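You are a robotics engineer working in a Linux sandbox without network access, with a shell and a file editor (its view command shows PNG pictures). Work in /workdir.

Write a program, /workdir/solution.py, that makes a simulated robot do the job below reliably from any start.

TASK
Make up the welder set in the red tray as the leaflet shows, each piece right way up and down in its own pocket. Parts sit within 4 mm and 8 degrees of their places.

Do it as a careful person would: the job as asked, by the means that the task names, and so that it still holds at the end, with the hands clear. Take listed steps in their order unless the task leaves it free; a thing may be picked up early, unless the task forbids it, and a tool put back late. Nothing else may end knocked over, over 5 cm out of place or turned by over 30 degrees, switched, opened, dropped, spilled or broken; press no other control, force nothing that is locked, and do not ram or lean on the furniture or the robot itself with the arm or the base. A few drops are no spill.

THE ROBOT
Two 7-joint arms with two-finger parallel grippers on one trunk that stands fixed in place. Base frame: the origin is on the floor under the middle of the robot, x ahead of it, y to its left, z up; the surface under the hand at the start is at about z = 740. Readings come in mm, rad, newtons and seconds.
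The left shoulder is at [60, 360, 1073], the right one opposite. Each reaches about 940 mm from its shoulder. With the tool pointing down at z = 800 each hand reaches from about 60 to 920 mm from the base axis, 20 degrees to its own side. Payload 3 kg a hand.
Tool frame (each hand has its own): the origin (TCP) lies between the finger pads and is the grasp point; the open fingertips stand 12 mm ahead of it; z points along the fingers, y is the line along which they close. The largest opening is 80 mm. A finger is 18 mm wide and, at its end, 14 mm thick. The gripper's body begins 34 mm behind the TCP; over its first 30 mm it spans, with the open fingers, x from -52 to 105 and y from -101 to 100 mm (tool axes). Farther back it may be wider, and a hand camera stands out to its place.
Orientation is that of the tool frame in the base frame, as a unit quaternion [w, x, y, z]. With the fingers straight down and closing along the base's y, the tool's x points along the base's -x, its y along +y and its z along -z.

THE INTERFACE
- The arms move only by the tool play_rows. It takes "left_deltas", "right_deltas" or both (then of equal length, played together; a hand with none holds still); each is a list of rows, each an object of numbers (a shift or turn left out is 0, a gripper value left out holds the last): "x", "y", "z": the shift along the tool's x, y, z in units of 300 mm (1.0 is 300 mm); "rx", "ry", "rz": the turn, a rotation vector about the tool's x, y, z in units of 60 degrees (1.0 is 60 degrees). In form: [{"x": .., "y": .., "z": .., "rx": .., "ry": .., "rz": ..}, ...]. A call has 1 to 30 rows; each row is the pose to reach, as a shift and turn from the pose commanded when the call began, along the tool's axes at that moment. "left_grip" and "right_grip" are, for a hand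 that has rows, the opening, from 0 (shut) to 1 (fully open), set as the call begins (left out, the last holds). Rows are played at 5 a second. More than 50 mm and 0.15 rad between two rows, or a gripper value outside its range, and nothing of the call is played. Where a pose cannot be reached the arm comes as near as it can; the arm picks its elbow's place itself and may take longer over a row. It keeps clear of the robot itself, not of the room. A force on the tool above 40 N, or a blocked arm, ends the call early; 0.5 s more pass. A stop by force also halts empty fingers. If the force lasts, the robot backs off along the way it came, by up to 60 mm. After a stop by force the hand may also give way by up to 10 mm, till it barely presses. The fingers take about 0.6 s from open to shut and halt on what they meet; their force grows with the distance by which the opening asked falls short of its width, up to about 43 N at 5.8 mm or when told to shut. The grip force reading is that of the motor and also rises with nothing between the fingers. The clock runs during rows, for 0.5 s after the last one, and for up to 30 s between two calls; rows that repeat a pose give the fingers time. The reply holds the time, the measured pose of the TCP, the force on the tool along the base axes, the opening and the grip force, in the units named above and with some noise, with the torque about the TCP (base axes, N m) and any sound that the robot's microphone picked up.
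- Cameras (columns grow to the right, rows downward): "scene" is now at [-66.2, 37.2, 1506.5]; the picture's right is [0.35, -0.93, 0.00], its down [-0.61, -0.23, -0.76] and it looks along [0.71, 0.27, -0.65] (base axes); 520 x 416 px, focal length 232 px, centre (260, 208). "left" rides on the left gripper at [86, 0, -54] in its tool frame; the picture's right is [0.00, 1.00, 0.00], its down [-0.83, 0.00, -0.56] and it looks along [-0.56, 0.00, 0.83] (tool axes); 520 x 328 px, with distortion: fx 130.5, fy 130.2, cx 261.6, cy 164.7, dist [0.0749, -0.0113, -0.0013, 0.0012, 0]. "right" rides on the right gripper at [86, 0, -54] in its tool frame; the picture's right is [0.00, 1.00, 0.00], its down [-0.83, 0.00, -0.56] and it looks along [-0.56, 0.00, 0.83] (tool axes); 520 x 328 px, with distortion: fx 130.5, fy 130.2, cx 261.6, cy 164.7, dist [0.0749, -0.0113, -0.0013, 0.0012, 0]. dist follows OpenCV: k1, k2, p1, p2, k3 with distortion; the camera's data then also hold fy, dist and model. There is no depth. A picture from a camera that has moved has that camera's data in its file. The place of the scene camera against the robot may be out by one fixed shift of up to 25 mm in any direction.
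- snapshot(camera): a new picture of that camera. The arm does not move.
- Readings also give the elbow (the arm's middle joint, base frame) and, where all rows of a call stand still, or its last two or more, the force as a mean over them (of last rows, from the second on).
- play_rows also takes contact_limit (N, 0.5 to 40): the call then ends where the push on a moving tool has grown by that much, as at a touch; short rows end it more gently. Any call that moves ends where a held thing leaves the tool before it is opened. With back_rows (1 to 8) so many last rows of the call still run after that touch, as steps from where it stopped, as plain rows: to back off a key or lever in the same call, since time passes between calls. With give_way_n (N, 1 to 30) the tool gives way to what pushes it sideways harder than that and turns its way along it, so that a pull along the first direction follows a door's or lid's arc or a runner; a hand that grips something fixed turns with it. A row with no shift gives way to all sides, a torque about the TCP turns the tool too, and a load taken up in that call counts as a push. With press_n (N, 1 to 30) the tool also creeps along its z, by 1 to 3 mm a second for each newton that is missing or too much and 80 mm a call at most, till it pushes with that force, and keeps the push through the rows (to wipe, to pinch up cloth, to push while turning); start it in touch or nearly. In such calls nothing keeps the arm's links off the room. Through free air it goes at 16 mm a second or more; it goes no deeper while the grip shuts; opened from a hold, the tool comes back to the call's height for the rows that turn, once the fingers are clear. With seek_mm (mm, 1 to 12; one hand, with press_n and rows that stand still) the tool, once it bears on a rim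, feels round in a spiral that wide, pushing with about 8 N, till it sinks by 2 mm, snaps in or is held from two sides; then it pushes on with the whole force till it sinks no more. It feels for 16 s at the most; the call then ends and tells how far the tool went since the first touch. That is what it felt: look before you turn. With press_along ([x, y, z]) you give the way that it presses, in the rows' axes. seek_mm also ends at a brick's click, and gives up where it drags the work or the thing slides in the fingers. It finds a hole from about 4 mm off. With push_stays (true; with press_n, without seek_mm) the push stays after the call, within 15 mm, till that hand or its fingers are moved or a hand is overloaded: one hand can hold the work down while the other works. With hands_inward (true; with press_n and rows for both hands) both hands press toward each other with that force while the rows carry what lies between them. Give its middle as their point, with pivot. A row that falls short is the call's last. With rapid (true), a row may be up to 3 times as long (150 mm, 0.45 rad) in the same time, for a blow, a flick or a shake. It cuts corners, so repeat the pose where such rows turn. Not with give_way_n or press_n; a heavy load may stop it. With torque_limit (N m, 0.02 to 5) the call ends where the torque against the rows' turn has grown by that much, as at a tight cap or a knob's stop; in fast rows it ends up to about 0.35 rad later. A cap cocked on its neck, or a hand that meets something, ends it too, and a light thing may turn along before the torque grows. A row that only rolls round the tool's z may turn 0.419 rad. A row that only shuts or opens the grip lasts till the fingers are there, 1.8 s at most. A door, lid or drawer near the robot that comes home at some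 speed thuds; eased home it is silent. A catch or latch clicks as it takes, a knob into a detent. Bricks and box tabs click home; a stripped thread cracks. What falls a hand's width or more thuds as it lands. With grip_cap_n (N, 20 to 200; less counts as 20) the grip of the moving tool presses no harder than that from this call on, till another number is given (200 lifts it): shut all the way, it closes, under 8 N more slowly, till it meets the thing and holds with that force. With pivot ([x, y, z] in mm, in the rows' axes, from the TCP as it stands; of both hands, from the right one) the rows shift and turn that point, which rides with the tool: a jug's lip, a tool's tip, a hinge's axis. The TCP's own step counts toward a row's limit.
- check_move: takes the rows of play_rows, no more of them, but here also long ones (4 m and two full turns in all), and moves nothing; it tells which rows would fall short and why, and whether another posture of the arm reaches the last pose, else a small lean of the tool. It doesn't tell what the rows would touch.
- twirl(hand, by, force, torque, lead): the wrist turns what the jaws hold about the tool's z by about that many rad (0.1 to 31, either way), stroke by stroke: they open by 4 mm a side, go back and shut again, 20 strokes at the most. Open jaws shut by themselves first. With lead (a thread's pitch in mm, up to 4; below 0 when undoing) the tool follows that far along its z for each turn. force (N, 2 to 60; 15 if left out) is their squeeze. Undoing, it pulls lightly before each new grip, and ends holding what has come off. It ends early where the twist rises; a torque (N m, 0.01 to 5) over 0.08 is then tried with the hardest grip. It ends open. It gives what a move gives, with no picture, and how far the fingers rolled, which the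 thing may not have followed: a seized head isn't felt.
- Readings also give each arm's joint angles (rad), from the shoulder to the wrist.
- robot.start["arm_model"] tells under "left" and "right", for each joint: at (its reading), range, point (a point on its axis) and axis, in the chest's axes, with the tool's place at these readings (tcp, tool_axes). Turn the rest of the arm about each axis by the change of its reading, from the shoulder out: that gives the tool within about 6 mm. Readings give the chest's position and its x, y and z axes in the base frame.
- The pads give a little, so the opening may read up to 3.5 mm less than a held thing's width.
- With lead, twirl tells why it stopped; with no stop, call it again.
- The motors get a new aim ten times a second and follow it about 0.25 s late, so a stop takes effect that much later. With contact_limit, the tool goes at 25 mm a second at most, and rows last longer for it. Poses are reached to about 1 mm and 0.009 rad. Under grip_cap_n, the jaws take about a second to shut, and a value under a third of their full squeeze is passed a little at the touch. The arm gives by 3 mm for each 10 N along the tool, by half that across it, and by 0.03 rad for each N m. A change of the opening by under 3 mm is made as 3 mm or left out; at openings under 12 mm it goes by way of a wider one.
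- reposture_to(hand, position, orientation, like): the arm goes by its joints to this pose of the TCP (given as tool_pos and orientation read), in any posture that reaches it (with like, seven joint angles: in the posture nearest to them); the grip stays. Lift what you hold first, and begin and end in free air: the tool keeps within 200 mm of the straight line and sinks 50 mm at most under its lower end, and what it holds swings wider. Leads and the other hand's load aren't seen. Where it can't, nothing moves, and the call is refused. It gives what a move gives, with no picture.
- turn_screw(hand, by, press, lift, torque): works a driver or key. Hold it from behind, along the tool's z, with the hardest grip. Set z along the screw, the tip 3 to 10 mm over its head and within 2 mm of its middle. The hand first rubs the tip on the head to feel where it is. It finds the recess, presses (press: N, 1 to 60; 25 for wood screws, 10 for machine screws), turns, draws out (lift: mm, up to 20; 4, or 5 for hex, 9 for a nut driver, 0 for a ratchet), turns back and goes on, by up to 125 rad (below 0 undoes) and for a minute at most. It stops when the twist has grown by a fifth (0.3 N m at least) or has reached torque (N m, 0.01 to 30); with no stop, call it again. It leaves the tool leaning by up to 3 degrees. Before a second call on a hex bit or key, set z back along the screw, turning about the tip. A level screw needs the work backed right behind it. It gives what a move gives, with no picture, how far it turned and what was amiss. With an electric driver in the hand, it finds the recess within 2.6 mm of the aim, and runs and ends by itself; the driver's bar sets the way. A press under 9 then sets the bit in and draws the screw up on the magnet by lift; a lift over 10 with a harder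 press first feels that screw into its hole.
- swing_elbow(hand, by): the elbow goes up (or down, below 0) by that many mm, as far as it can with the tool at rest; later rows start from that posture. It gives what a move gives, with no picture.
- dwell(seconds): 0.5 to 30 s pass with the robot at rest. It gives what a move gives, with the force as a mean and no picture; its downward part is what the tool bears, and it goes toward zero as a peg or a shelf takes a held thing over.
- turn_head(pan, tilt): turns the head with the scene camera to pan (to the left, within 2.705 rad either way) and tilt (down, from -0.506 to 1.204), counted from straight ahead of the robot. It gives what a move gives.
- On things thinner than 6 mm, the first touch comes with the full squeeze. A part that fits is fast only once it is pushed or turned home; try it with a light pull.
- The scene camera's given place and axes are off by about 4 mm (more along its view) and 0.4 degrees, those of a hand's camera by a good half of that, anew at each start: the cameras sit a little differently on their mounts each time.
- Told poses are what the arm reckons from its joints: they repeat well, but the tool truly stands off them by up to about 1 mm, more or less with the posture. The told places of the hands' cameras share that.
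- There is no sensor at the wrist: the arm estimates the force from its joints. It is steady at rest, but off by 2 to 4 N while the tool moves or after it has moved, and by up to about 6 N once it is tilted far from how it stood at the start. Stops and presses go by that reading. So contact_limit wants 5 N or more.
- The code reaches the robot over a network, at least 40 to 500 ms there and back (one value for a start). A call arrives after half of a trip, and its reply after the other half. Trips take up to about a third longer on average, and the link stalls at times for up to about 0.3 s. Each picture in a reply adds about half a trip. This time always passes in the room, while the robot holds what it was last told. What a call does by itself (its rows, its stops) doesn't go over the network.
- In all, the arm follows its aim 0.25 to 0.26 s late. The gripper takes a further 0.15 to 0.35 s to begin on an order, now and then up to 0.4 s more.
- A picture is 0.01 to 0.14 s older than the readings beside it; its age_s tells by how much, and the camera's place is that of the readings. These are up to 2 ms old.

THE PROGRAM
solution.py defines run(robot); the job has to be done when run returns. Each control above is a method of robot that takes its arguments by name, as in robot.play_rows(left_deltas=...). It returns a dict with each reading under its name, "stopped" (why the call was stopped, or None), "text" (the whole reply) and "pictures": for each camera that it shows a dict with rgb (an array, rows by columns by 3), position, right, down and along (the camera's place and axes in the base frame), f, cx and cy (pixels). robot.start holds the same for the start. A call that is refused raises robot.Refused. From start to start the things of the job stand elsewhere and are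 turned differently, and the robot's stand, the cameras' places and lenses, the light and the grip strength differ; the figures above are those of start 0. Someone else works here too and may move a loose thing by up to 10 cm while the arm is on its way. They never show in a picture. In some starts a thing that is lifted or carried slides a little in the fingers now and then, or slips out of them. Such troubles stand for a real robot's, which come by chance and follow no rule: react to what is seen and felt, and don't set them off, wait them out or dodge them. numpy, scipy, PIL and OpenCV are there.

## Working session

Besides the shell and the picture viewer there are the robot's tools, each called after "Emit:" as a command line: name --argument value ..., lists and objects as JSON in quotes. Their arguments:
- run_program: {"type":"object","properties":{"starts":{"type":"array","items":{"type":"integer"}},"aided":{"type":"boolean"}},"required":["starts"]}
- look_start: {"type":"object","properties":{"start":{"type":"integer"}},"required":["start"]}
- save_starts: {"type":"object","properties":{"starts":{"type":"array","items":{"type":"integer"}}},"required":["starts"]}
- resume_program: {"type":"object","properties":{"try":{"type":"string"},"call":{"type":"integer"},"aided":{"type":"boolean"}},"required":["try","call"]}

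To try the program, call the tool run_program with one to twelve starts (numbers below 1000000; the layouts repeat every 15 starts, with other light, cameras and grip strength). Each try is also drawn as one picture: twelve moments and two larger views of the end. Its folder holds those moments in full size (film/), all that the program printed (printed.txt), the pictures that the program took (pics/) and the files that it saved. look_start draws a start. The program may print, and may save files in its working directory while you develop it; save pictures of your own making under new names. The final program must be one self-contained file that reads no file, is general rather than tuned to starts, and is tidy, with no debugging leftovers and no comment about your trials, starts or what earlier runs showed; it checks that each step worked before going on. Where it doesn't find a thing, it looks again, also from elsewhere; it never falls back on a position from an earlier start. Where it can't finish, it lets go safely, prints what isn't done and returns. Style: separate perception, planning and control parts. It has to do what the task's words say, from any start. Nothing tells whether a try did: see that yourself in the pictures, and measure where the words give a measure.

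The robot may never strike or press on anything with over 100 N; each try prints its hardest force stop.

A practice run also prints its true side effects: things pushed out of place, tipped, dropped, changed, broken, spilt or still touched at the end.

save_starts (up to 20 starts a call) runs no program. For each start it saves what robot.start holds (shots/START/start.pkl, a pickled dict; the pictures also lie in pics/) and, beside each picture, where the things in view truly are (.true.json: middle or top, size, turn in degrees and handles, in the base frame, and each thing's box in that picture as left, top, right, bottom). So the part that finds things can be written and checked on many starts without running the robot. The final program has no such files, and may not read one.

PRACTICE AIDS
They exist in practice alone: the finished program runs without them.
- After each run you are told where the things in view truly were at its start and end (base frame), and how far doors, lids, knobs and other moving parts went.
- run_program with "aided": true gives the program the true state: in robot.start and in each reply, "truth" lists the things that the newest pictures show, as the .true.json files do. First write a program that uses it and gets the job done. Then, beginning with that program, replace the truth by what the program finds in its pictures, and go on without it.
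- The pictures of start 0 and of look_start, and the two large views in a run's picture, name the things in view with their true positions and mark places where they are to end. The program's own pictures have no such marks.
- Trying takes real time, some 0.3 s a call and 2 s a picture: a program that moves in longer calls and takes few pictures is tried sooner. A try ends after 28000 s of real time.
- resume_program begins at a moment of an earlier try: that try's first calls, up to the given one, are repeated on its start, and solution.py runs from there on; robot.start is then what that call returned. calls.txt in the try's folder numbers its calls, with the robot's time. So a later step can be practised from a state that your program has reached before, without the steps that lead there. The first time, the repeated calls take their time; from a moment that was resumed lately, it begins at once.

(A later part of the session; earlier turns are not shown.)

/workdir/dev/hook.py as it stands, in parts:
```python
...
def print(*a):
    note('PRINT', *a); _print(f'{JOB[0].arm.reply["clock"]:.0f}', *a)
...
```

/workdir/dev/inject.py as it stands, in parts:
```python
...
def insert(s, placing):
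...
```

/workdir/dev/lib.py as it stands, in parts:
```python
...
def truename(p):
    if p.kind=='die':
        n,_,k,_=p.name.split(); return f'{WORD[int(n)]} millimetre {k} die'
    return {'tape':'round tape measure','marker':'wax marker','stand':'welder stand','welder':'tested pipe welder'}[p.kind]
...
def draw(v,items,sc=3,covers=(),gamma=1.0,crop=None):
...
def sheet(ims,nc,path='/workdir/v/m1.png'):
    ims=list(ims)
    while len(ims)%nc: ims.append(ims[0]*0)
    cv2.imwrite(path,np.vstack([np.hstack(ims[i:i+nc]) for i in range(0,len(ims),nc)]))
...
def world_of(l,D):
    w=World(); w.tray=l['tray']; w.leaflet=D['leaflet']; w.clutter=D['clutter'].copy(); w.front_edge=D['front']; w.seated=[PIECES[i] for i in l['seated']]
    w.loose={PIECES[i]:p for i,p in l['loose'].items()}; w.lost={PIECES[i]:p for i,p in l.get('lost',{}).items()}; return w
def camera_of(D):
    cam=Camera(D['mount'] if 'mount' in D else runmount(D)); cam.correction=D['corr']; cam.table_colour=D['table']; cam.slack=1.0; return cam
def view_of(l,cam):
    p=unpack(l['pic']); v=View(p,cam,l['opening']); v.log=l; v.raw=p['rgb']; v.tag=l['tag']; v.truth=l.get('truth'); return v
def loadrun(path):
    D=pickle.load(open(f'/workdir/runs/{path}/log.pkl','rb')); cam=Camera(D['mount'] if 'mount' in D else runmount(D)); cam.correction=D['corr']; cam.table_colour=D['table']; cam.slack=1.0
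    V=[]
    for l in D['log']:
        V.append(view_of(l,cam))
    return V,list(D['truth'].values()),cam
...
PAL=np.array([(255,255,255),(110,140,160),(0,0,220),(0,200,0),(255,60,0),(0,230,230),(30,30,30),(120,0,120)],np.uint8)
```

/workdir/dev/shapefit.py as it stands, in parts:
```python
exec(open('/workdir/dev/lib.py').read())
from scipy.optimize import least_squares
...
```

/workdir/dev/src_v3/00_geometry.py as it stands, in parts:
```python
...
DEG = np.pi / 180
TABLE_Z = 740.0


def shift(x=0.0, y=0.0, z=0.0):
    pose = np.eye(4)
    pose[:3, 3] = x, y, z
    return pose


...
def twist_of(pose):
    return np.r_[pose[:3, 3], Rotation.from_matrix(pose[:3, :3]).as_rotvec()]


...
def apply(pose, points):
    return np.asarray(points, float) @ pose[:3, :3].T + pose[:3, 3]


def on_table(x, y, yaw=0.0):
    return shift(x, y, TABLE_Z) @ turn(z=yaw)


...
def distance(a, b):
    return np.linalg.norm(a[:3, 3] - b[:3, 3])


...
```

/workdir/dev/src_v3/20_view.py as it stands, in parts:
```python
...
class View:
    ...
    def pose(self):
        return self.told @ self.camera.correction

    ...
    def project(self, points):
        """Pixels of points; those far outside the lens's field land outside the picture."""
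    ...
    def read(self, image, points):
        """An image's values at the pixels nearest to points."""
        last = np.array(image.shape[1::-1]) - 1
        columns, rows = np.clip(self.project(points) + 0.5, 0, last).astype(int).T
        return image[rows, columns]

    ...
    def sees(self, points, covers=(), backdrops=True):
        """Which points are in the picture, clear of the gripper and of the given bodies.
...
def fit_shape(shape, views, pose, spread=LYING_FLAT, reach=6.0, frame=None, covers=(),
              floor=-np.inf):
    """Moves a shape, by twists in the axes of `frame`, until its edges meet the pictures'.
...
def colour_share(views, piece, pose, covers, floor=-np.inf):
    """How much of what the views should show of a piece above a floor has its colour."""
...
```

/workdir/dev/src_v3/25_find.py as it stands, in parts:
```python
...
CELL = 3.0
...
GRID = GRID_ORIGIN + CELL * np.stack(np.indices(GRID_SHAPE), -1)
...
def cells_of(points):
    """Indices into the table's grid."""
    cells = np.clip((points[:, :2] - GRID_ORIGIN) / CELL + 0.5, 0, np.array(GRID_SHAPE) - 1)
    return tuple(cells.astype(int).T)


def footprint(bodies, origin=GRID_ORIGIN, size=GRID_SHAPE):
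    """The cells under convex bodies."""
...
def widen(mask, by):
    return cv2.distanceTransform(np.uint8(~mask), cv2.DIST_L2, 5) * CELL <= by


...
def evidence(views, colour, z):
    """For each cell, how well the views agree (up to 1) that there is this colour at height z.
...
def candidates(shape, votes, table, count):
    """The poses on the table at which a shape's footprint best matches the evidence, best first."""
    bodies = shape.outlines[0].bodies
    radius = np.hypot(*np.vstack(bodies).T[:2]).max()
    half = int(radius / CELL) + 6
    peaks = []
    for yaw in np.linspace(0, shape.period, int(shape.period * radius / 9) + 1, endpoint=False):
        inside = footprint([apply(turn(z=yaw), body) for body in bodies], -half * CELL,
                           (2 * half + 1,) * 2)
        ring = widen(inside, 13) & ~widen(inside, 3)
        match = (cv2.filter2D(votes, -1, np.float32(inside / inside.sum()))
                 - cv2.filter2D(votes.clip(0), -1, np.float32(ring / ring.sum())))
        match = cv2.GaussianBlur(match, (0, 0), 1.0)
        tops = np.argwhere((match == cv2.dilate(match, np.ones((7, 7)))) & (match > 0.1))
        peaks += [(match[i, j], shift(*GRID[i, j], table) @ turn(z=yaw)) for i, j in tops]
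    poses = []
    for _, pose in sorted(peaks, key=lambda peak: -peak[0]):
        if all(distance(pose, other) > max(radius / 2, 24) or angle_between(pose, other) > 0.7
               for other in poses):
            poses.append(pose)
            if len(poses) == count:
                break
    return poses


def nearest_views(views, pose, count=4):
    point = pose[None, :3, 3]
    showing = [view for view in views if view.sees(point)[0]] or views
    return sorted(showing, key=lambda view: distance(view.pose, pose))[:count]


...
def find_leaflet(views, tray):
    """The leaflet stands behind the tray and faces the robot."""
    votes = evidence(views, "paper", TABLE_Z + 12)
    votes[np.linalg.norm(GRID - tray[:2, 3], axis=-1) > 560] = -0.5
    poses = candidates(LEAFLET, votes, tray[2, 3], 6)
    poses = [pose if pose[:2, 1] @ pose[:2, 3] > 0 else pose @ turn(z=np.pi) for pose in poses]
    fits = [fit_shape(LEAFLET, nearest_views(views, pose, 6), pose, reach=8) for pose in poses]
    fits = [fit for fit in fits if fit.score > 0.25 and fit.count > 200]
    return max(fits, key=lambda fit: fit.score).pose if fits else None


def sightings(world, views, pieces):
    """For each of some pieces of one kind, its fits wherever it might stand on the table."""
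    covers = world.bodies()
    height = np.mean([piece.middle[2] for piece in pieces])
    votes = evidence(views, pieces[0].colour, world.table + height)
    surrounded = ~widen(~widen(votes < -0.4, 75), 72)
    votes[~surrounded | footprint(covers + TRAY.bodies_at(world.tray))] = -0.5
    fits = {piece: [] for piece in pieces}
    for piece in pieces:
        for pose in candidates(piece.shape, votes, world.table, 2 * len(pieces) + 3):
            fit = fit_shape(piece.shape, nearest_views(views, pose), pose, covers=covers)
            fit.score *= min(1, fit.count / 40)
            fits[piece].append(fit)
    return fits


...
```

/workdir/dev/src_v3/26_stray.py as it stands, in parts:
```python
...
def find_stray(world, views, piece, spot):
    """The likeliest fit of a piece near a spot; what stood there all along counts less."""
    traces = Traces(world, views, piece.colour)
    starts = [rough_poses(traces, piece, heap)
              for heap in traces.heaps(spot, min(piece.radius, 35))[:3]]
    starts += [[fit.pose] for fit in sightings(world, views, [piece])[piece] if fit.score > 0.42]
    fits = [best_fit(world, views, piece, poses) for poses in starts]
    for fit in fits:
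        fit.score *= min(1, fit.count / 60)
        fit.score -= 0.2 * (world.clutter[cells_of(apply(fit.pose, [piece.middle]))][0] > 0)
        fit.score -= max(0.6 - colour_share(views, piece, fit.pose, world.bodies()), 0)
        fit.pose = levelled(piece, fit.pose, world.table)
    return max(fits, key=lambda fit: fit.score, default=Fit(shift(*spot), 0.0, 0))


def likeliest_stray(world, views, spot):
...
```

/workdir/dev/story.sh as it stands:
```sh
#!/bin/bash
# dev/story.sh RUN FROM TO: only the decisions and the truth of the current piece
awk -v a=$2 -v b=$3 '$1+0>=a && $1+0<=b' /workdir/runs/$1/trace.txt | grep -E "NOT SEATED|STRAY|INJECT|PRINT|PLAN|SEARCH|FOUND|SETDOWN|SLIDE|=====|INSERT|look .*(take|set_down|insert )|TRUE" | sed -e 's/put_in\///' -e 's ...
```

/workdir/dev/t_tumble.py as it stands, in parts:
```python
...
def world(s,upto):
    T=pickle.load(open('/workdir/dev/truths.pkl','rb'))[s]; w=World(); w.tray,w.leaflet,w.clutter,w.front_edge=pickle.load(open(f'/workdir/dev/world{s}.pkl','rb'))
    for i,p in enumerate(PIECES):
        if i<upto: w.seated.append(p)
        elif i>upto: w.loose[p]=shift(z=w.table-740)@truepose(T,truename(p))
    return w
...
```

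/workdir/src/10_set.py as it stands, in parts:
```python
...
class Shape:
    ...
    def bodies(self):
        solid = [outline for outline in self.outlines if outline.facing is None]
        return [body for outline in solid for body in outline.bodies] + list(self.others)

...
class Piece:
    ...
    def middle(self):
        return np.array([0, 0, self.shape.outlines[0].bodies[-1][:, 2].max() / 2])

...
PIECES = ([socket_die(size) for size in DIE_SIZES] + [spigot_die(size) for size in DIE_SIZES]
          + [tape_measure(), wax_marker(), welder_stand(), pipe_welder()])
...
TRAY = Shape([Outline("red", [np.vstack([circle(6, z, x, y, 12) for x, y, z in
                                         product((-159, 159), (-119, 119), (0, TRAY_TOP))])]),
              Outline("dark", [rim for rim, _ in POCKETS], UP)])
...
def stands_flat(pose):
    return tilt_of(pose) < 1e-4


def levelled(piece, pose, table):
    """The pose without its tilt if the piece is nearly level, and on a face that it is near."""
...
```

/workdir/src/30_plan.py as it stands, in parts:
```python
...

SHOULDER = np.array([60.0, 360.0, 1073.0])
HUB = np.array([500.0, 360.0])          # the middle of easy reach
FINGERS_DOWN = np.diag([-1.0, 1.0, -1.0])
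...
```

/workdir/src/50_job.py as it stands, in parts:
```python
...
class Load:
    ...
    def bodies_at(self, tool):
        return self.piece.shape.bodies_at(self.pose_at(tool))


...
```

```bash
cd /workdir && cat > /tmp/a.py <<'E'
exec(open('/workdir/dev/lib.py').read())
V,T,cam=loadrun('021_start68')
print(cam.table_colour, twist_of(cam.correction))
p=PIECES[4]; pose=on_table(706,15.3)@shift(z=-.5)
ims=[]
for i,v in enumerate(V):
    if v.sees(pose[None,:3,3])[0] and distance(v.pose,pose)<330:
        f=fit_shape(p.shape,[v],pose)
        print(i,v.tag,round(distance(v.pose,pose)),round(f.score,2),f.count,f.pose[:3,3])
        a=draw(v,[(p.shape,pose)],6,crop=(pose[:3,3]+(0,0,15),50,50),gamma=.7)
        cv2.putText(a,str(i),(3,15),0,.6,(0,255,0),1)
        ims.append(a)
sheet(ims[:20],5)
E
python3 /tmp/a.py
```

```text
[144.55 116.92  86.23] [-2.86  1.34 -0.29  0.   -0.   -0.  ]
19 search/look_for_strays/look_around 281 0.94 14 [705.81  14.82 739.5 ]
21 search/look_for_strays/look_around 286 0.7 32 [706.83  14.26 739.5 ]
22 search/look_for_strays/look_around 208 0.67 44 [707.63  16.85 739.5 ]
23 search/look_for_strays/look_around 207 0.67 44 [706.16  13.94 739.5 ]
24 search/look_for_strays/look_around 207 0.68 43 [704.38  16.63 739.5 ]
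25 search/look_for_strays/look_around 324 0.61 31 [705.11  16.19 739.5 ]
28 search/look_for_strays/look_around 207 0.67 45 [707.44  16.55 739.5 ]
29 search/look_for_strays/look_around 208 0.64 44 [705.54  14.13 739.5 ]
30 search/look_for_strays/look_around 207 0.69 45 [704.14  15.72 739.5 ]
58 search/look_for_strays/look_around 271 0.64 34 [708.19  16.39 739.5 ]
59 search/look_for_strays/look_around 235 0.69 39 [706.85  15.14 739.5 ]
60 search/look_for_strays/look_around 194 0.85 46 [705.89  15.14 739.5 ]
61 search/look_for_strays/look_around 207 0.7 45 [705.17  16.1  739.5 ]
62 search/look_for_strays/look_around 207 0.66 44 [706.35  13.83 739.5 ]
63 search/look_for_strays/look_around 208 0.67 45 [707.56  16.66 739.5 ]
```

View /workdir/v/m1.png

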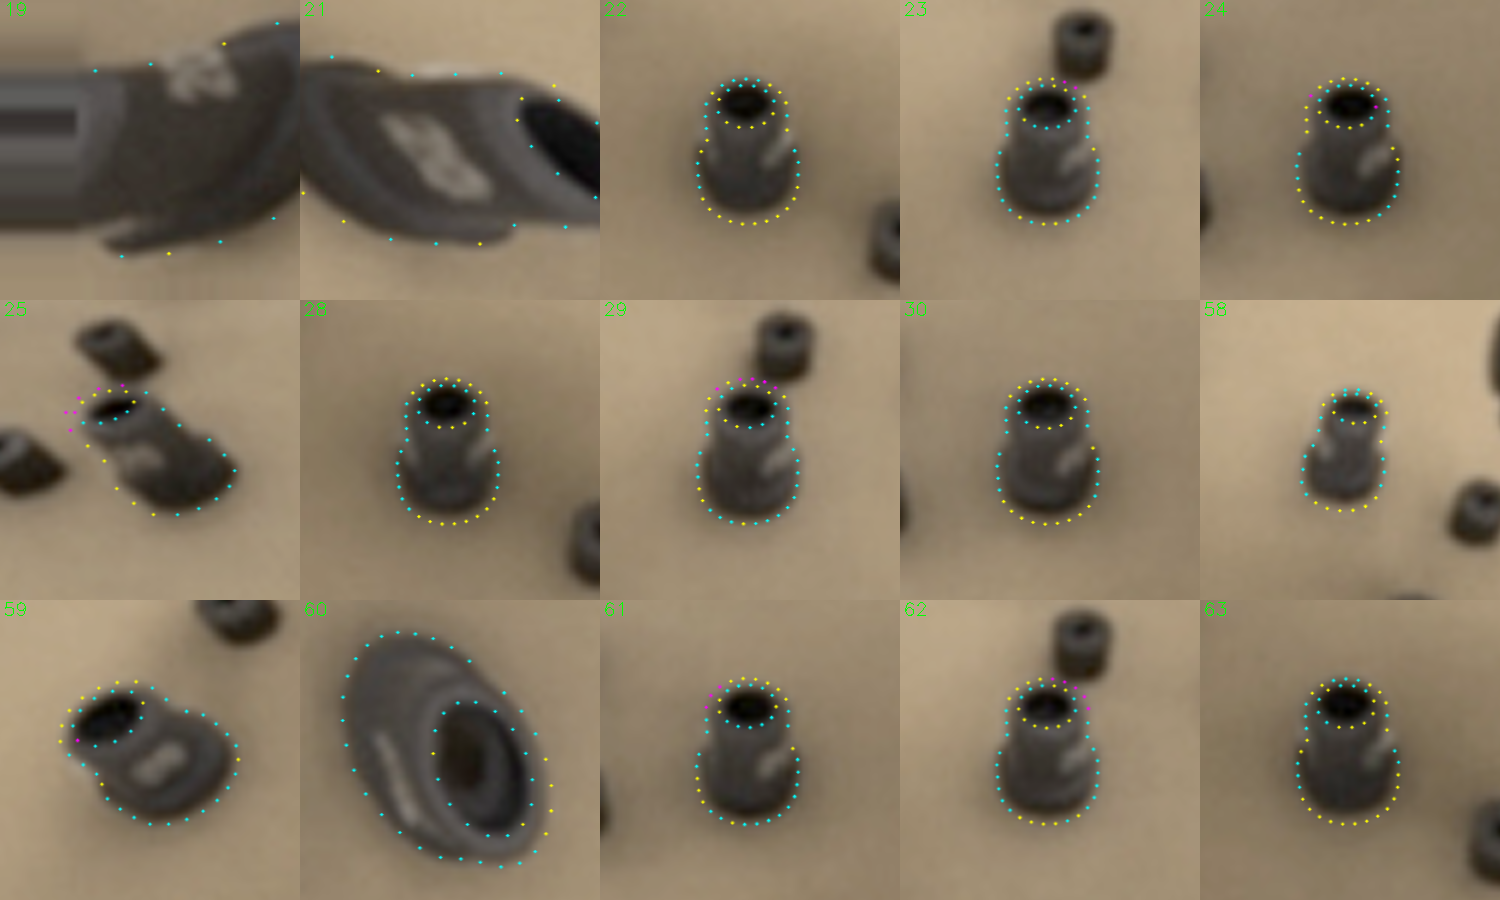

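```bash
cd /workdir && cat dev/t_find.py dev/two.sh; cat > /tmp/a.py <<'E'
exec(open('/workdir/dev/lib.py').read())
D=pickle.load(open('/workdir/runs/021_start68/log.pkl','rb'))
V,T,cam=loadrun('021_start68')
for t in T: print(t['name'],t['centre'],t.get('size'))
w=world_of(D['log'][10],D)
views=V[:10]
p=PIECES[4]; pose=on_table(706,15.3)@shift(z=-.5)
for v in views: print(v.tag,v.sees(pose[None,:3,3])[0],round(distance(v.pose,pose)), v.project(pose[None,:3,3]))
nv=nearest_views(views,pose)
f=fit_shape(p.shape,nv,pose,covers=w.bodies()); print(f.score,f.count,f.pose[:3,3])
ims=[draw(v,[(p.shape,pose)],6,crop=(pose[:3,3]+(0,0,15),50,50),gamma=.7) for v in views]
sheet(ims,5)
w.loose={k:q for k,q in w.loose.items() if k.kind!='die'}
S=sightings(w,views,[q for q in PIECES if q.kind=='die'])
for f in S[p]: print(f.pose[:2,3],round(f.score,2),f.count)
E
python3 /tmp/a.py
```

```text
from lib import *
ims=[]; W={}
for s in list(map(int,sys.argv[2:]))[int(sys.argv[1])::2]:
    V,T,cam=loadsurvey(s); t0=time.time(); w=World()
    w.tray=calibrate(cam,V,find_tray(V,740,.2)); w.leaflet=find_leaflet(V,w.tray); find_pieces(w,V); map_clutter(w,V)
    lf=truepose([t for t in T if t['centre'][1]>100],'leaflet')
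    print(s,f'{time.time()-t0:.0f}s tray {distance(w.tray,truepose(T,"moulded set tray")):.1f} leaf',w.leaflet is not None and round(distance(w.leaflet,lf),1),[float(round(distance(w.loose[p],truepose(T,truename(p))),1)) if p in w.loose else None for p in PIECES],flush=True)
    H=w.clutter; im=cv2.applyColorMap(np.uint8(np.clip(H*1.6,0,255)),cv2.COLORMAP_JET); im[H==0]=200; im[footprint(w.bodies()+TRAY.bodies_at(w.tray))]=(60,60,60); ims.append(im[::-1,::-1])
    pickle.dump((w.tray,w.leaflet,w.clutter,w.front_edge),open(f'/workdir/dev/world{s}.pkl','wb'))
sheet(ims,4,f'/workdir/v/f{sys.argv[1]}.png')
#!/bin/bash
# dev/two.sh script args: runs parts 0 and 1 side by side
export OMP_NUM_THREADS=1; cd /workdir/dev; s=$1; shift
python3 $s 0 "$@" > /tmp/a.txt 2>&1 & python3 $s 1 "$@" > /tmp/b.txt 2>&1; wait; sort -n -s /tmp/a.txt /tmp/b.txt
moulded set tray [654.0, 424.0, 752.0] [330.0, 250.0, 24.0]
twenty millimetre socket die [719.0, 112.0, 754.0] [32.0, 32.0, 28.0]
twenty millimetre spigot die [705.0, 15.0, 755.0] [26.0, 26.0, 30.0]
twenty-five millimetre socket die [574.0, 88.0, 755.0] [37.0, 37.0, 30.0]
twenty-five millimetre spigot die [853.0, 113.0, 756.0] [31.0, 31.0, 32.0]
thirty-two millimetre socket die [565.0, 177.0, 756.0] [44.0, 44.0, 33.0]
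thirty-two millimetre spigot die [646.0, 148.0, 757.0] [38.0, 38.0, 35.0]
forty millimetre socket die [372.0, 294.0, 758.0] [52.0, 52.0, 36.0]
forty millimetre spigot die [784.0, 158.0, 759.0] [46.0, 46.0, 38.0]
tested pipe welder [713.0, 428.0, 776.0] [289.0, 104.0, 56.0]
welder stand [629.0, 867.0, 759.0] [40.0, 96.0, 38.0]
wax marker [866.0, 724.0, 748.0] [16.0, 98.0, 16.0]
round tape measure [348.0, 603.0, 751.0] [52.0, 52.0, 22.0]
mounting flange [565.0, -605.0, 747.0] [150.0, 58.0, 15.0]
leaflet [924.0, 420.0, 873.0] [420.0, 193.0, 265.0]
ceramic spacer [550.0, -45.0, 752.0] [18.0, 17.0, 24.0]
short spacer [707.0, -30.0, 747.0] [18.0, 17.0, 14.0]
cartridge heater [725.0, -94.0, 776.0] [16.0, 16.0, 64.0]
 False 860 [[-1000. -1000.]]
 True 562 [[142.41 197.8 ]]
 True 469 [[308.87 206.4 ]]
 True 411 [[282.7 130.6]]
 True 549 [[413.75 105.95]]
 True 849 [[442.78 228.27]]
 False 548 [[-1000. -1000.]]
look_around True 475 [[507.1  201.09]]
look_around False 509 [[164.27 254.92]]
look_around False 376 [[-1000. -1000.]]
0.6870165234284416 64 [705.94  16.21 739.5 ]
[720.25 116.33] 0.35 94
[568.78  86.27] 0.34 97
[640.4  148.46] 0.37 74
[783.84 160.76] 0.16 94
[560.67 166.38] 0.18 102
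[855.65 114.72] 0.51 64
[ 859.7 -186.9] 0.24 46
[1044.  660.] 0.0 21
[354.05 289.4 ] 0.24 85
[384.23 298.66] 0.2 103
[ 875.31 -196.78] 0.17 46
[ 858. 1020.] 0.0 23
[ 994.87 -195.75] 0.15 23
[ 619.57 -291.81] 0.3 50
[ 999.   -319.13] 0.08 11
[1014. -297.] 0.0 9
[1041.74  997.59] 0.07 4
[ 917.35 -241.68] 0.11 23
[ 909.96 -186.91] 0.05 23
```

View /workdir/v/m1.png

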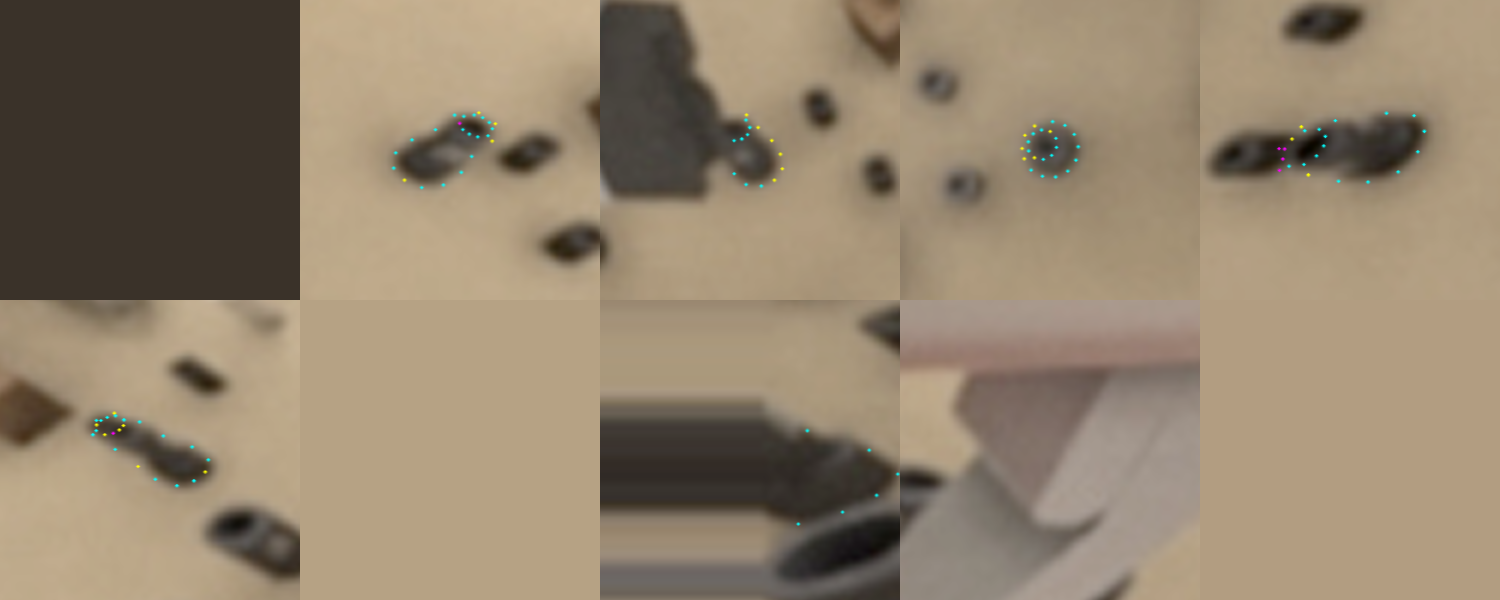

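```bash
cd /workdir && cat > dev/t_rank.py <<'E'
from lib import *
# rank of the true place among the candidates, for every logged survey
runs=sorted(os.path.basename(os.path.dirname(f)) for f in glob.glob('/workdir/runs/0[12]*/log.pkl'))
runs=[r for r in runs if r[:3]>='014']
for r in runs[int(sys.argv[1])::2]:
    try:
        D=pickle.load(open(f'/workdir/runs/{r}/log.pkl','rb')); cam=camera_of(D)
    except Exception as e: print(r,e); continue
    n=[i for i,l in enumerate(D['log']) if l.get('piece') is None and l['tag'] in('','look_around','survey','survey/look_around')]
    views=[view_of(l,cam) for l in D['log'][:10]]
    T={}
    for l in D['log'][:10]:
        for t in l.get('truth') or []: T.setdefault(t['name'],t)
    w=world_of(D['log'][10],D); w.loose={k:q for k,q in w.loose.items() if k.kind!='die'}
    dies=[p for p in PIECES if p.kind=='die']
    covers=w.bodies()
    votes=evidence(views,'dark',w.table+np.mean([p.middle[2] for p in dies]))
    surrounded=~widen(~widen(votes<-0.4,75),72)
    votes[~surrounded|footprint(covers+TRAY.bodies_at(w.tray))]=-0.5
    out=[]
    for p in dies:
        if truename(p) not in T: out.append('?'); continue
        c=np.array(T[truename(p)]['centre'][:2]); C=candidates(p.shape,votes,w.table,60)
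        k=[i for i,q in enumerate(C) if np.linalg.norm(q[:2,3]-c)<12]
        out.append((k[0] if k else None,round(float(votes[cells_of(c[None])][0]),2)))
    print(r,out,flush=True)
E
ls runs/*/log.pkl | wc -l; time dev/two.sh t_rank.py
```

```text
48
014_start16 [(1, 1.0), (1, 1.0), (0, 1.0), (0, 1.0), (8, 1.0), (4, 1.0), (3, 1.0), (3, 0.75)]
014_start19 [(1, 1.0), (1, 1.0), (0, 1.0), (0, 1.0), (7, 1.0), (7, 1.0), (5, 1.0), (2, 1.0)]
016_start31 [(1, 1.0), (1, 1.0), (1, 1.0), (0, 1.0), (11, 1.0), (4, 1.0), (3, 1.0), (4, 0.38)]
016_start35 [(2, 1.0), (1, 1.0), (0, 1.0), (0, 1.0), (8, 1.0), (10, 0.67), (3, 1.0), (2, 1.0)]
016_start39 [(2, 1.0), (0, 1.0), (1, 0.8), (0, 1.0), (4, 1.0), (3, 1.0), (3, 1.0), (2, 1.0)]
016_start33 [(4, 1.0), (0, 1.0), (1, 1.0), (0, 1.0), (12, 1.0), (5, 1.0), (3, 1.0), (2, 1.0)]
016_start36 [(2, 1.0), (3, 1.0), (1, 1.0), (0, 1.0), (9, 1.0), (3, 1.0), (2, 1.0), (2, 1.0)]
016_start43 [(1, 1.0), (0, 1.0), (0, 1.0), (0, 0.83), (4, 1.0), (5, 1.0), (3, 1.0), (1, 1.0)]
018_start32 [(2, 1.0), (2, 1.0), (0, 1.0), (0, 1.0), (7, 1.0), (6, 1.0), (3, 1.0), (2, 1.0)]
018_start37 [(1, 1.0), (2, 1.0), (1, 1.0), (7, 0.33), (7, 1.0), (5, 1.0), (3, 1.0), (0, 1.0)]
018_start47 [(2, 1.0), (2, 1.0), (1, 1.0), (0, 1.0), (9, 1.0), (6, 1.0), (4, 0.88), (1, 1.0)]
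018_start34 [(1, 1.0), (2, 1.0), (0, 1.0), (0, 1.0), (6, 0.86), (5, 1.0), (4, 1.0), (2, 1.0)]
018_start38 [(4, 1.0), (2, 1.0), (2, 1.0), (0, 1.0), (9, 1.0), (7, 1.0), (4, 1.0), (2, 1.0)]
019_start29 [(1, 1.0), (2, 1.0), (0, 1.0), (0, 1.0), (10, 1.0), (5, 0.64), (4, 1.0), (2, 1.0)]
019_start47 [(2, 1.0), (2, 1.0), (2, 1.0), (0, 1.0), (8, 1.0), (5, 1.0), (4, 0.88), (1, 1.0)]
019_start21 [(3, 1.0), (4, 1.0), (2, 1.0), (0, 1.0), (13, 1.0), (5, 1.0), (3, 1.0), (1, 1.0)]
019_start38 [(4, 1.0), (2, 1.0), (2, 1.0), (0, 1.0), (14, 1.0), (7, 1.0), (4, 1.0), (1, 1.0)]
021_start66 [(4, 1.0), (3, 1.0), (1, 1.0), (0, 1.0), (14, 1.0), (5, 1.0), (3, 1.0), (2, 1.0)]
021_start72 [(1, 1.0), (3, 1.0), (0, 1.0), (0, 0.64), (4, 1.0), (5, 1.0), (2, 1.0), (2, 1.0)]
021_start62 [(3, 1.0), (2, 1.0), (1, 1.0), (0, 1.0), (8, 1.0), (6, 1.0), (4, 1.0), (2, 1.0)]
021_start68 [(5, 1.0), (4, 1.0), (1, 1.0), (0, 1.0), (None, 1.0), (8, 1.0), (5, 1.0), (3, 1.0)]
real	0m6.321s
user	0m11.114s
sys	0m0.692s
```

```bash
cd /workdir && cat > /tmp/a.py <<'E'
exec(open('/workdir/dev/lib.py').read())
D=pickle.load(open('/workdir/runs/021_start68/log.pkl','rb')); cam=camera_of(D)
views=[view_of(l,cam) for l in D['log'][:10]]
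w=world_of(D['log'][10],D); w.loose={k:q for k,q in w.loose.items() if k.kind!='die'}
dies=[p for p in PIECES if p.kind=='die']; covers=w.bodies()
votes=evidence(views,'dark',w.table+np.mean([p.middle[2] for p in dies]))
v0=votes.copy()
surrounded=~widen(~widen(votes<-0.4,75),72)
votes[~surrounded|footprint(covers+TRAY.bodies_at(w.tray))]=-0.5
i,j=[a[0] for a in cells_of(np.array([[706,15.]]))]
print(votes[i-7:i+8,j-7:j+8].round(1))
im=cv2.applyColorMap(np.uint8((votes+.5)*170),cv2.COLORMAP_JET)
a=cv2.resize(im[::-1,::-1],None,fx=2,fy=2,interpolation=0)
b=[np.vstack([v.raw[::-1,::-1,::-1],PAL[v.labels][::-1,::-1]]) for v in views[2:4]]
b=np.hstack(b); b=cv2.resize(b,(980,618))
cv2.imwrite('/workdir/v/m1.png',np.vstack([a,b]))
E
python3 /tmp/a.py
```

```text
[[-0.5 -0.5 -0.5 -0.5 -0.5 -0.5 -0.5 -0.5 -0.5 -0.5 -0.5 -0.5 -0.5 -0.5 -0.5]
 [-0.5 -0.5 -0.5 -0.5 -0.5 -0.5 -0.5 -0.5 -0.5 -0.5 -0.5 -0.5 -0.5 -0.5 -0.5]
 [-0.5 -0.5 -0.5 -0.5 -0.5 -0.5 -0.5 -0.5 -0.5 -0.5 -0.5 -0.5 -0.5 -0.5 -0.5]
 [-0.5 -0.5 -0.5 -0.5 -0.5 -0.5 -0.5 -0.2 -0.5 -0.5 -0.5 -0.5 -0.5 -0.5 -0.5]
 [-0.5 -0.5 -0.5 -0.5 -0.5 -0.5 -0.2  0.6  0.2  1.  -0.2 -0.5 -0.5 -0.5 -0.5]
 [-0.5 -0.5 -0.5 -0.5  0.   0.   0.5  0.5  0.6  1.   0.2 -0.2 -0.2 -0.2  0. ]
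 [-0.5 -0.5 -0.5 -0.5  0.5  0.5  0.5  0.5  0.5  0.5  1.   0.5  0.2 -0.2  0. ]
 [-0.5 -0.5 -0.5  0.   0.5  0.5  1.   1.   1.   1.   0.4  1.  -0.2  0.   0. ]
 [-0.5 -0.5  0.   0.   0.5  0.5  0.5  0.5  0.  -0.2  0.4 -0.2 -0.2 -0.2 -0.2]
 [-0.5 -0.5 -0.5 -0.5 -0.5  0.5  1.   0.   0.   0.  -0.2 -0.5 -0.2 -0.2 -0.2]
 [-0.5 -0.5 -0.5 -0.5 -0.5 -0.2  0.4  0.   0.  -0.5 -0.5 -0.5 -0.5 -0.5 -0.5]
 [-0.5 -0.5 -0.5 -0.5 -0.5 -0.5 -0.5 -0.5 -0.5 -0.5 -0.5 -0.5 -0.5 -0.5 -0.5]
 [-0.5 -0.5 -0.5 -0.5 -0.5 -0.5 -0.5 -0.5 -0.5 -0.5 -0.5 -0.5 -0.5 -0.5 -0.5]
 [-0.5 -0.5 -0.5 -0.5 -0.5 -0.5 -0.5 -0.5 -0.5 -0.5 -0.5 -0.5 -0.5 -0.5 -0.5]
 [-0.5 -0.5 -0.5 -0.5 -0.5 -0.5 -0.5 -0.5 -0.5 -0.5 -0.5 -0.5 -0.5 -0.5 -0.5]]
```

View /workdir/v/m1.png

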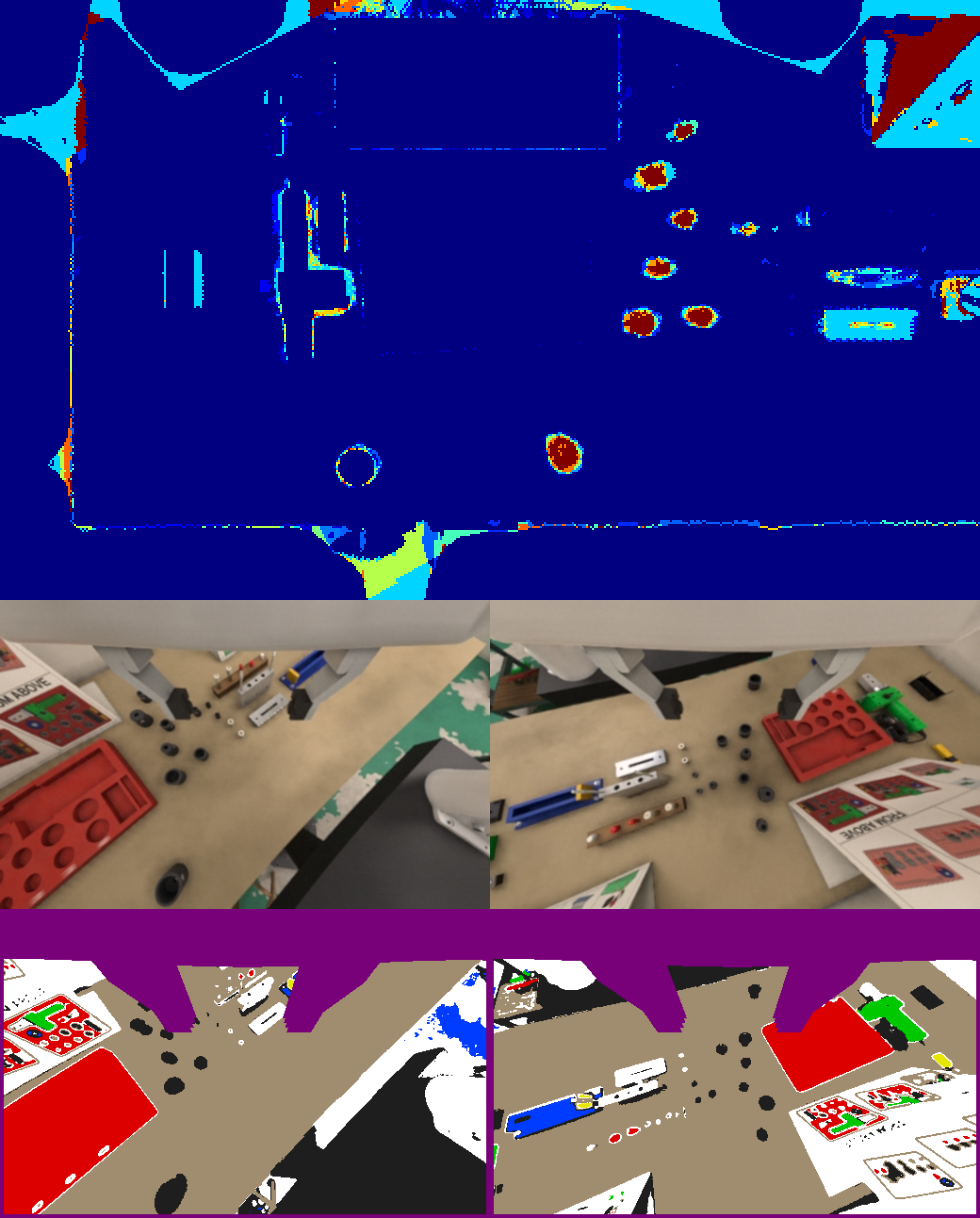

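```bash
cd /workdir && cat > dev/t_rank.py <<'E'
from lib import *
def cands(shape, votes, lo, thr, count=60):
    bodies = shape.outlines[0].bodies
    radius = np.hypot(*np.vstack(bodies).T[:2]).max()
    half = int(radius / CELL) + 6
    inside = footprint(bodies, -half * CELL,(2 * half + 1,) * 2)
    ring = widen(inside, 13) & ~widen(inside, 3)
    match = (cv2.filter2D(votes.clip(lo), -1, np.float32(inside / inside.sum())) - cv2.filter2D(votes.clip(0), -1, np.float32(ring / ring.sum())))
    match = cv2.GaussianBlur(match, (0, 0), 1.0)
    tops = np.argwhere((match == cv2.dilate(match, np.ones((7, 7)))) & (match > thr))
    peaks=sorted([(match[i,j],GRID[i,j]) for i,j in tops],key=lambda p:-p[0]); out=[]
    for m,p in peaks:
        if all(np.linalg.norm(p-q)>24 for _,q in out): out.append((m,p))
    return out
runs=sorted(os.path.basename(os.path.dirname(f)) for f in glob.glob('/workdir/runs/0[12]*/log.pkl'))
runs=[r for r in runs if r[:3]>='014']
for r in runs[int(sys.argv[1])::2]:
    D=pickle.load(open(f'/workdir/runs/{r}/log.pkl','rb')); cam=camera_of(D)
    T={}
    for l in D['log'][:10]:
        for t in l.get('truth') or []: T.setdefault(t['name'],t)
    w=world_of(D['log'][10],D); w.loose={k:q for k,q in w.loose.items() if k.kind!='die'}
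    dies=[p for p in PIECES if p.kind=='die']; covers=w.bodies(); line=[]
    for blur in (0,.7):
        views=[view_of(l,cam) for l in D['log'][:10]]
        if blur:
            for v in views: v.rgb=cv2.GaussianBlur(v.rgb,(0,0),blur)
        votes=evidence(views,'dark',w.table+np.mean([p.middle[2] for p in dies]))
        surrounded=~widen(~widen(votes<-0.4,75),72)
        votes[~surrounded|footprint(covers+TRAY.bodies_at(w.tray))|(np.linalg.norm(GRID-SHOULDER[:2],axis=-1)>950)]=-0.5
        p=PIECES[4]; c=np.array(T[truename(p)]['centre'][:2])
        for lo,thr in((-.5,.1),(0,.08)):
            C=cands(p.shape,votes,lo,thr); k=[(i,round(float(m),2)) for i,(m,q) in enumerate(C) if np.linalg.norm(q-c)<12]
            line.append(f'{k[0] if k else None}/{len(C)}')
    print(r,*line,flush=True)
E
time dev/two.sh t_rank.py
```

```text
014_start16 (7, 0.41)/45 (5, 0.5)/59 (5, 0.45)/43 (4, 0.53)/53
014_start19 (7, 0.43)/38 (6, 0.54)/59 (6, 0.45)/35 (4, 0.54)/57
016_start31 (10, 0.37)/40 (5, 0.5)/50 (8, 0.39)/41 (4, 0.51)/48
016_start35 (6, 0.44)/40 (3, 0.54)/54 (6, 0.45)/39 (3, 0.55)/54
016_start39 (4, 0.53)/41 (4, 0.61)/55 (4, 0.57)/40 (3, 0.67)/55
016_start33 (8, 0.33)/39 (6, 0.45)/51 (7, 0.4)/38 (6, 0.51)/48
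016_start36 (9, 0.39)/39 (7, 0.5)/60 (6, 0.46)/41 (4, 0.58)/61
016_start43 (4, 0.51)/38 (4, 0.61)/58 (4, 0.53)/37 (4, 0.62)/54
018_start32 (6, 0.47)/45 (4, 0.57)/60 (7, 0.45)/49 (4, 0.55)/62
018_start37 (7, 0.4)/34 (7, 0.51)/52 (6, 0.45)/36 (4, 0.56)/57
018_start47 (8, 0.43)/47 (5, 0.54)/63 (8, 0.44)/47 (4, 0.55)/61
018_start34 (6, 0.47)/40 (4, 0.55)/55 (6, 0.48)/33 (4, 0.57)/47
018_start38 (8, 0.39)/14 (6, 0.52)/27 (8, 0.35)/13 (6, 0.47)/25
019_start29 (8, 0.38)/36 (6, 0.5)/48 (9, 0.36)/36 (6, 0.47)/46
019_start47 (7, 0.45)/47 (4, 0.56)/68 (7, 0.46)/47 (5, 0.56)/65
019_start21 (13, 0.33)/37 (9, 0.45)/56 (11, 0.34)/35 (8, 0.43)/51
019_start38 (8, 0.29)/17 (6, 0.43)/28 (8, 0.32)/14 (6, 0.45)/24
021_start66 (10, 0.27)/40 (7, 0.42)/62 (9, 0.31)/45 (7, 0.45)/61
021_start72 (4, 0.56)/38 (4, 0.64)/56 (4, 0.58)/37 (4, 0.65)/53
021_start62 (8, 0.42)/48 (6, 0.52)/68 (8, 0.4)/46 (6, 0.5)/65
021_start68 None/17 (11, 0.27)/28 None/14 (10, 0.24)/30
real	0m8.473s
user	0m15.301s
sys	0m0.871s
```

```bash
cd /workdir && cat dev/ed.py && python3 - <<'E'
import sys; sys.path.insert(0,'dev')
import re
def sub(f,a,b):
    s=open(f).read(); assert s.count(a)==1,(f,a,s.count(a)); open(f,'w').write(s.replace(a,b))
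F='src/25_find.py'
sub(F,'''        match = (cv2.filter2D(votes, -1, np.float32(inside / inside.sum()))
                 - cv2.filter2D(votes.clip(0), -1, np.float32(ring / ring.sum())))
        match = cv2.GaussianBlur(match, (0, 0), 1.0)
        tops = np.argwhere((match == cv2.dilate(match, np.ones((7, 7)))) & (match > 0.1))
''','''        pattern = np.float32(inside / inside.sum() - ring / ring.sum())
        match = cv2.GaussianBlur(cv2.filter2D(votes.clip(0), -1, pattern), (0, 0), 1.0)
        tops = np.argwhere((match == cv2.dilate(match, np.ones((7, 7)))) & (match > 0.08))
''')
sub(F,'''    votes[~surrounded | footprint(covers + TRAY.bodies_at(world.tray))] = -0.5
''','''    in_reach = np.linalg.norm(GRID - SHOULDER[:2], axis=-1) < 960
    votes *= surrounded & in_reach & ~footprint(covers + TRAY.bodies_at(world.tray))
''')
sub(F,'''    votes[np.linalg.norm(GRID - tray[:2, 3], axis=-1) > 560] = -0.5
''','''    votes *= np.linalg.norm(GRID - tray[:2, 3], axis=-1) < 560
''')
sub(F,'2 * len(pieces) + 3','2 * len(pieces) + 5')
sub('src/30_plan.py','''SHOULDER = np.array([60.0, 360.0, 1073.0])
''','')
sub('src/00_geometry.py','''TABLE_Z = 740.0
''','''TABLE_Z = 740.0
SHOULDER = np.array([60.0, 360.0, 1073.0])
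''')
E
time dev/two.sh t_find.py 0 1 2 3 4 5 6 7 8 9 10 11 12 13 14
```

```text
def sub(f,a,b):
    f='/workdir/'+f; s=open(f).read(); assert s.count(a)==1,(f,s.count(a),a); open(f,'w').write(s.replace(a,b))
def between(f,a,b,new):
    """replace from the start of a up to (not including) b; b=None: to the end"""
    f='/workdir/'+f; s=open(f).read(); assert s.count(a)==1,(f,a); i=s.index(a); j=len(s) if b is None else s.index(b,i+1); open(f,'w').write(s[:i]+new+s[j:])
0 16s tray 1.6 leaf 1.3 [1.4, 0.9, 0.7, 1.0, 1.0, 1.5, 1.0, 1.0, 1.2, 1.3, 0.9, 1.7]
1 16s tray 1.0 leaf 1.6 [0.6, 0.6, 0.6, 0.6, 1.1, 0.6, 1.1, 0.5, 1.3, 1.4, 1.4, 1.3]
2 15s tray 1.0 leaf 0.8 [0.5, 0.6, 1.1, 1.4, 0.7, 0.6, 0.7, 0.9, 1.0, 2.1, 0.9, 1.1]
3 16s tray 1.3 leaf 1.4 [1.3, 0.9, 1.5, 0.9, 1.4, 1.5, 1.0, 1.1, 1.3, 1.4, 0.9, 1.1]
4 15s tray 0.8 leaf 0.8 [2.0, 0.9, 1.5, 4.2, 0.3, 2.3, 0.5, 0.5, 0.5, 0.3, 0.6, 0.6]
5 16s tray 0.7 leaf 1.0 [0.8, 0.9, 0.9, 0.6, 0.4, 0.9, 0.4, 0.6, 0.7, 1.8, 1.2, 0.5]
6 16s tray 1.1 leaf 0.5 [0.6, 1.0, 1.5, 1.4, 1.9, 2.2, 1.1, 0.9, 2.0, 0.8, 1.7, 1.5]
7 17s tray 1.1 leaf 0.6 [0.7, 0.7, 1.2, 1.5, 0.7, 1.4, 0.9, 0.6, 2.0, 1.2, 0.7, 1.8]
8 19s tray 2.0 leaf 1.1 [2.1, 1.2, 1.4, 1.6, 1.3, 1.5, 1.4, 2.0, 2.0, 0.8, 2.3, 1.7]
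9 16s tray 0.3 leaf 0.9 [0.4, 1.1, 0.7, 0.8, 1.5, 0.8, 0.4, 0.3, 1.3, 1.2, 0.9, 1.1]
10 16s tray 1.3 leaf 2.4 [1.4, 1.5, 1.8, 1.8, 2.1, 1.3, 1.9, 2.2, 1.2, 1.3, 1.4, 1.5]
11 17s tray 1.4 leaf 1.1 [1.5, 1.1, 1.3, 1.1, 1.1, 1.2, 0.9, 1.7, 1.4, 1.1, 1.6, 1.2]
12 16s tray 0.8 leaf 0.6 [1.0, 1.1, 0.6, 0.4, 1.1, 1.1, 0.5, 0.9, 1.0, 1.3, 1.6, 1.2]
13 16s tray 1.3 leaf 0.6 [1.8, 1.0, 1.4, 1.7, 1.6, 1.6, 1.0, 1.1, 1.4, 3.0, 1.5, 1.4]
14 16s tray 0.9 leaf 0.9 [2.2, 1.9, 0.9, 0.8, 0.9, 1.2, 1.1, 1.0, 0.5, 1.1, 1.4, 0.4]
real	2m10.865s
user	4m3.490s
sys	0m1.272s
```

```bash
cd /workdir && python3 - <<'E'
import sys; sys.path.insert(0,'dev')
from ed import *
F='src/26_stray.py'
sub(F,'''    """The likeliest fit of a piece near a spot; what stood there all along counts less."""
''','''    """The likeliest fit of a piece near a spot; a tumbled one counts less among the clutter."""
''')
sub(F,'''        fit.score -= 0.2 * (world.clutter[cells_of(apply(fit.pose, [piece.middle]))][0] > 0)
        fit.score -= max(0.6 - colour_share(views, piece, fit.pose, world.bodies()), 0)
        fit.pose = levelled(piece, fit.pose, world.table)
''','''        fit.score -= max(0.6 - colour_share(views, piece, fit.pose, world.bodies()), 0)
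        fit.pose = levelled(piece, fit.pose, world.table)
        if not stands_flat(fit.pose) and world.clutter[cells_of(apply(fit.pose, [piece.middle]))]:
            fit.score -= 0.2
''')
E
cat dev/t_stray.py; dev/story.sh 021_start66 55 150 200 | head -30;  cat runs/020_start62/printed.txt runs/020_start68/printed.txt
```

```text
from cases import *
import lib
k=-1; part=int(sys.argv[1]); mode=sys.argv[2]; only=set(map(int,sys.argv[3:])); exec(os.environ.get('X',''),lib.__dict__)
for c in cases():
    if not c['close'] and mode!='flat' or c['close'] and mode=='flat': continue
    k+=1
    if k%2!=part or (only and k not in only): continue
    w,p,t=c['world'](),c['piece'],c['true']; views={'3':c['first'],'flat':c['first'],'8':c['first']+c['close'],'c':c['close'][::2],'6':c['first']+c['close'][::2],'5':c['close']}[mode]; t0=time.time()
    f=find_stray(w,views,p,w.lost[p]); cen=(p.corners.min(0)+p.corners.max(0))/2
    if not f: print(k,p.name,'NONE'); continue
    e=np.linalg.norm(apply(f.pose,cen)-t['centre']); ok=e<4 and (p.kind=='marker' or abs(tilt_of(f.pose)/DEG-t['tilt'])<7)
    print(f'{k:2d} {"ok " if ok else "BAD"} {p.name[:12]:12s} t{t["tilt"]:<3} z{t["centre"][2]:.0f} {f.score:.2f}/{f.count} e{e:.0f} t{tilt_of(f.pose)/DEG:.0f} {time.time()-t0:.0f}s',flush=True)
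 65.1 FOUND {'20 mm socket die': ([401.5, 128.8, 737.6]), '25 mm socket die': ([369.9, 44. , 737.6]), '32 mm socket die': ([757.4, -36.4, 737.6]), '40 mm socket die': ([531.7, 68. , 737.6]), '20 mm sp
 65.1 ===== pipe welder
 65.1 PLAN pipe welder 2.1 True [515.6 651.7 779.1 90.5 0. 0. ] open 80
 83 look 10 take/check_piece ([468, 683, 768], 3, 0
 83 PRINT pipe welder: something has been moved.
 83 SEARCH pipe welder [549.5 665. 737.6]
 98.8 NOT SEATED pipe welder 3
 98.8 STRAY pipe welder 3 views 0.79/542 [469.3 682.6 765.6] tilt 0 TRUE ([468, 683, 768], 0)
 98.8 PLAN pipe welder 2 True [436.1 667.9 779.1 92.9 0. 0. ] open 80
 125.4 look 14 take/check_piece ([468, 683, 768], 3, 0
 132.2 look 15 take ([469, 682, 768], 3, 0
 132.2 INSERT drop -11 cost 1.4
25 mm spigot die: something has been moved.
25 mm spigot die: it slipped out of the fingers.
pipe welder: it has slid in the fingers.
pipe welder: it has slid in the fingers.
pipe welder: it slipped out of the fingers.
pipe welder: it has slid in the fingers.
The welder set is made up.
20 mm spigot die: something has been moved.
pipe welder: it has slid in the fingers.
The welder set is made up.
```

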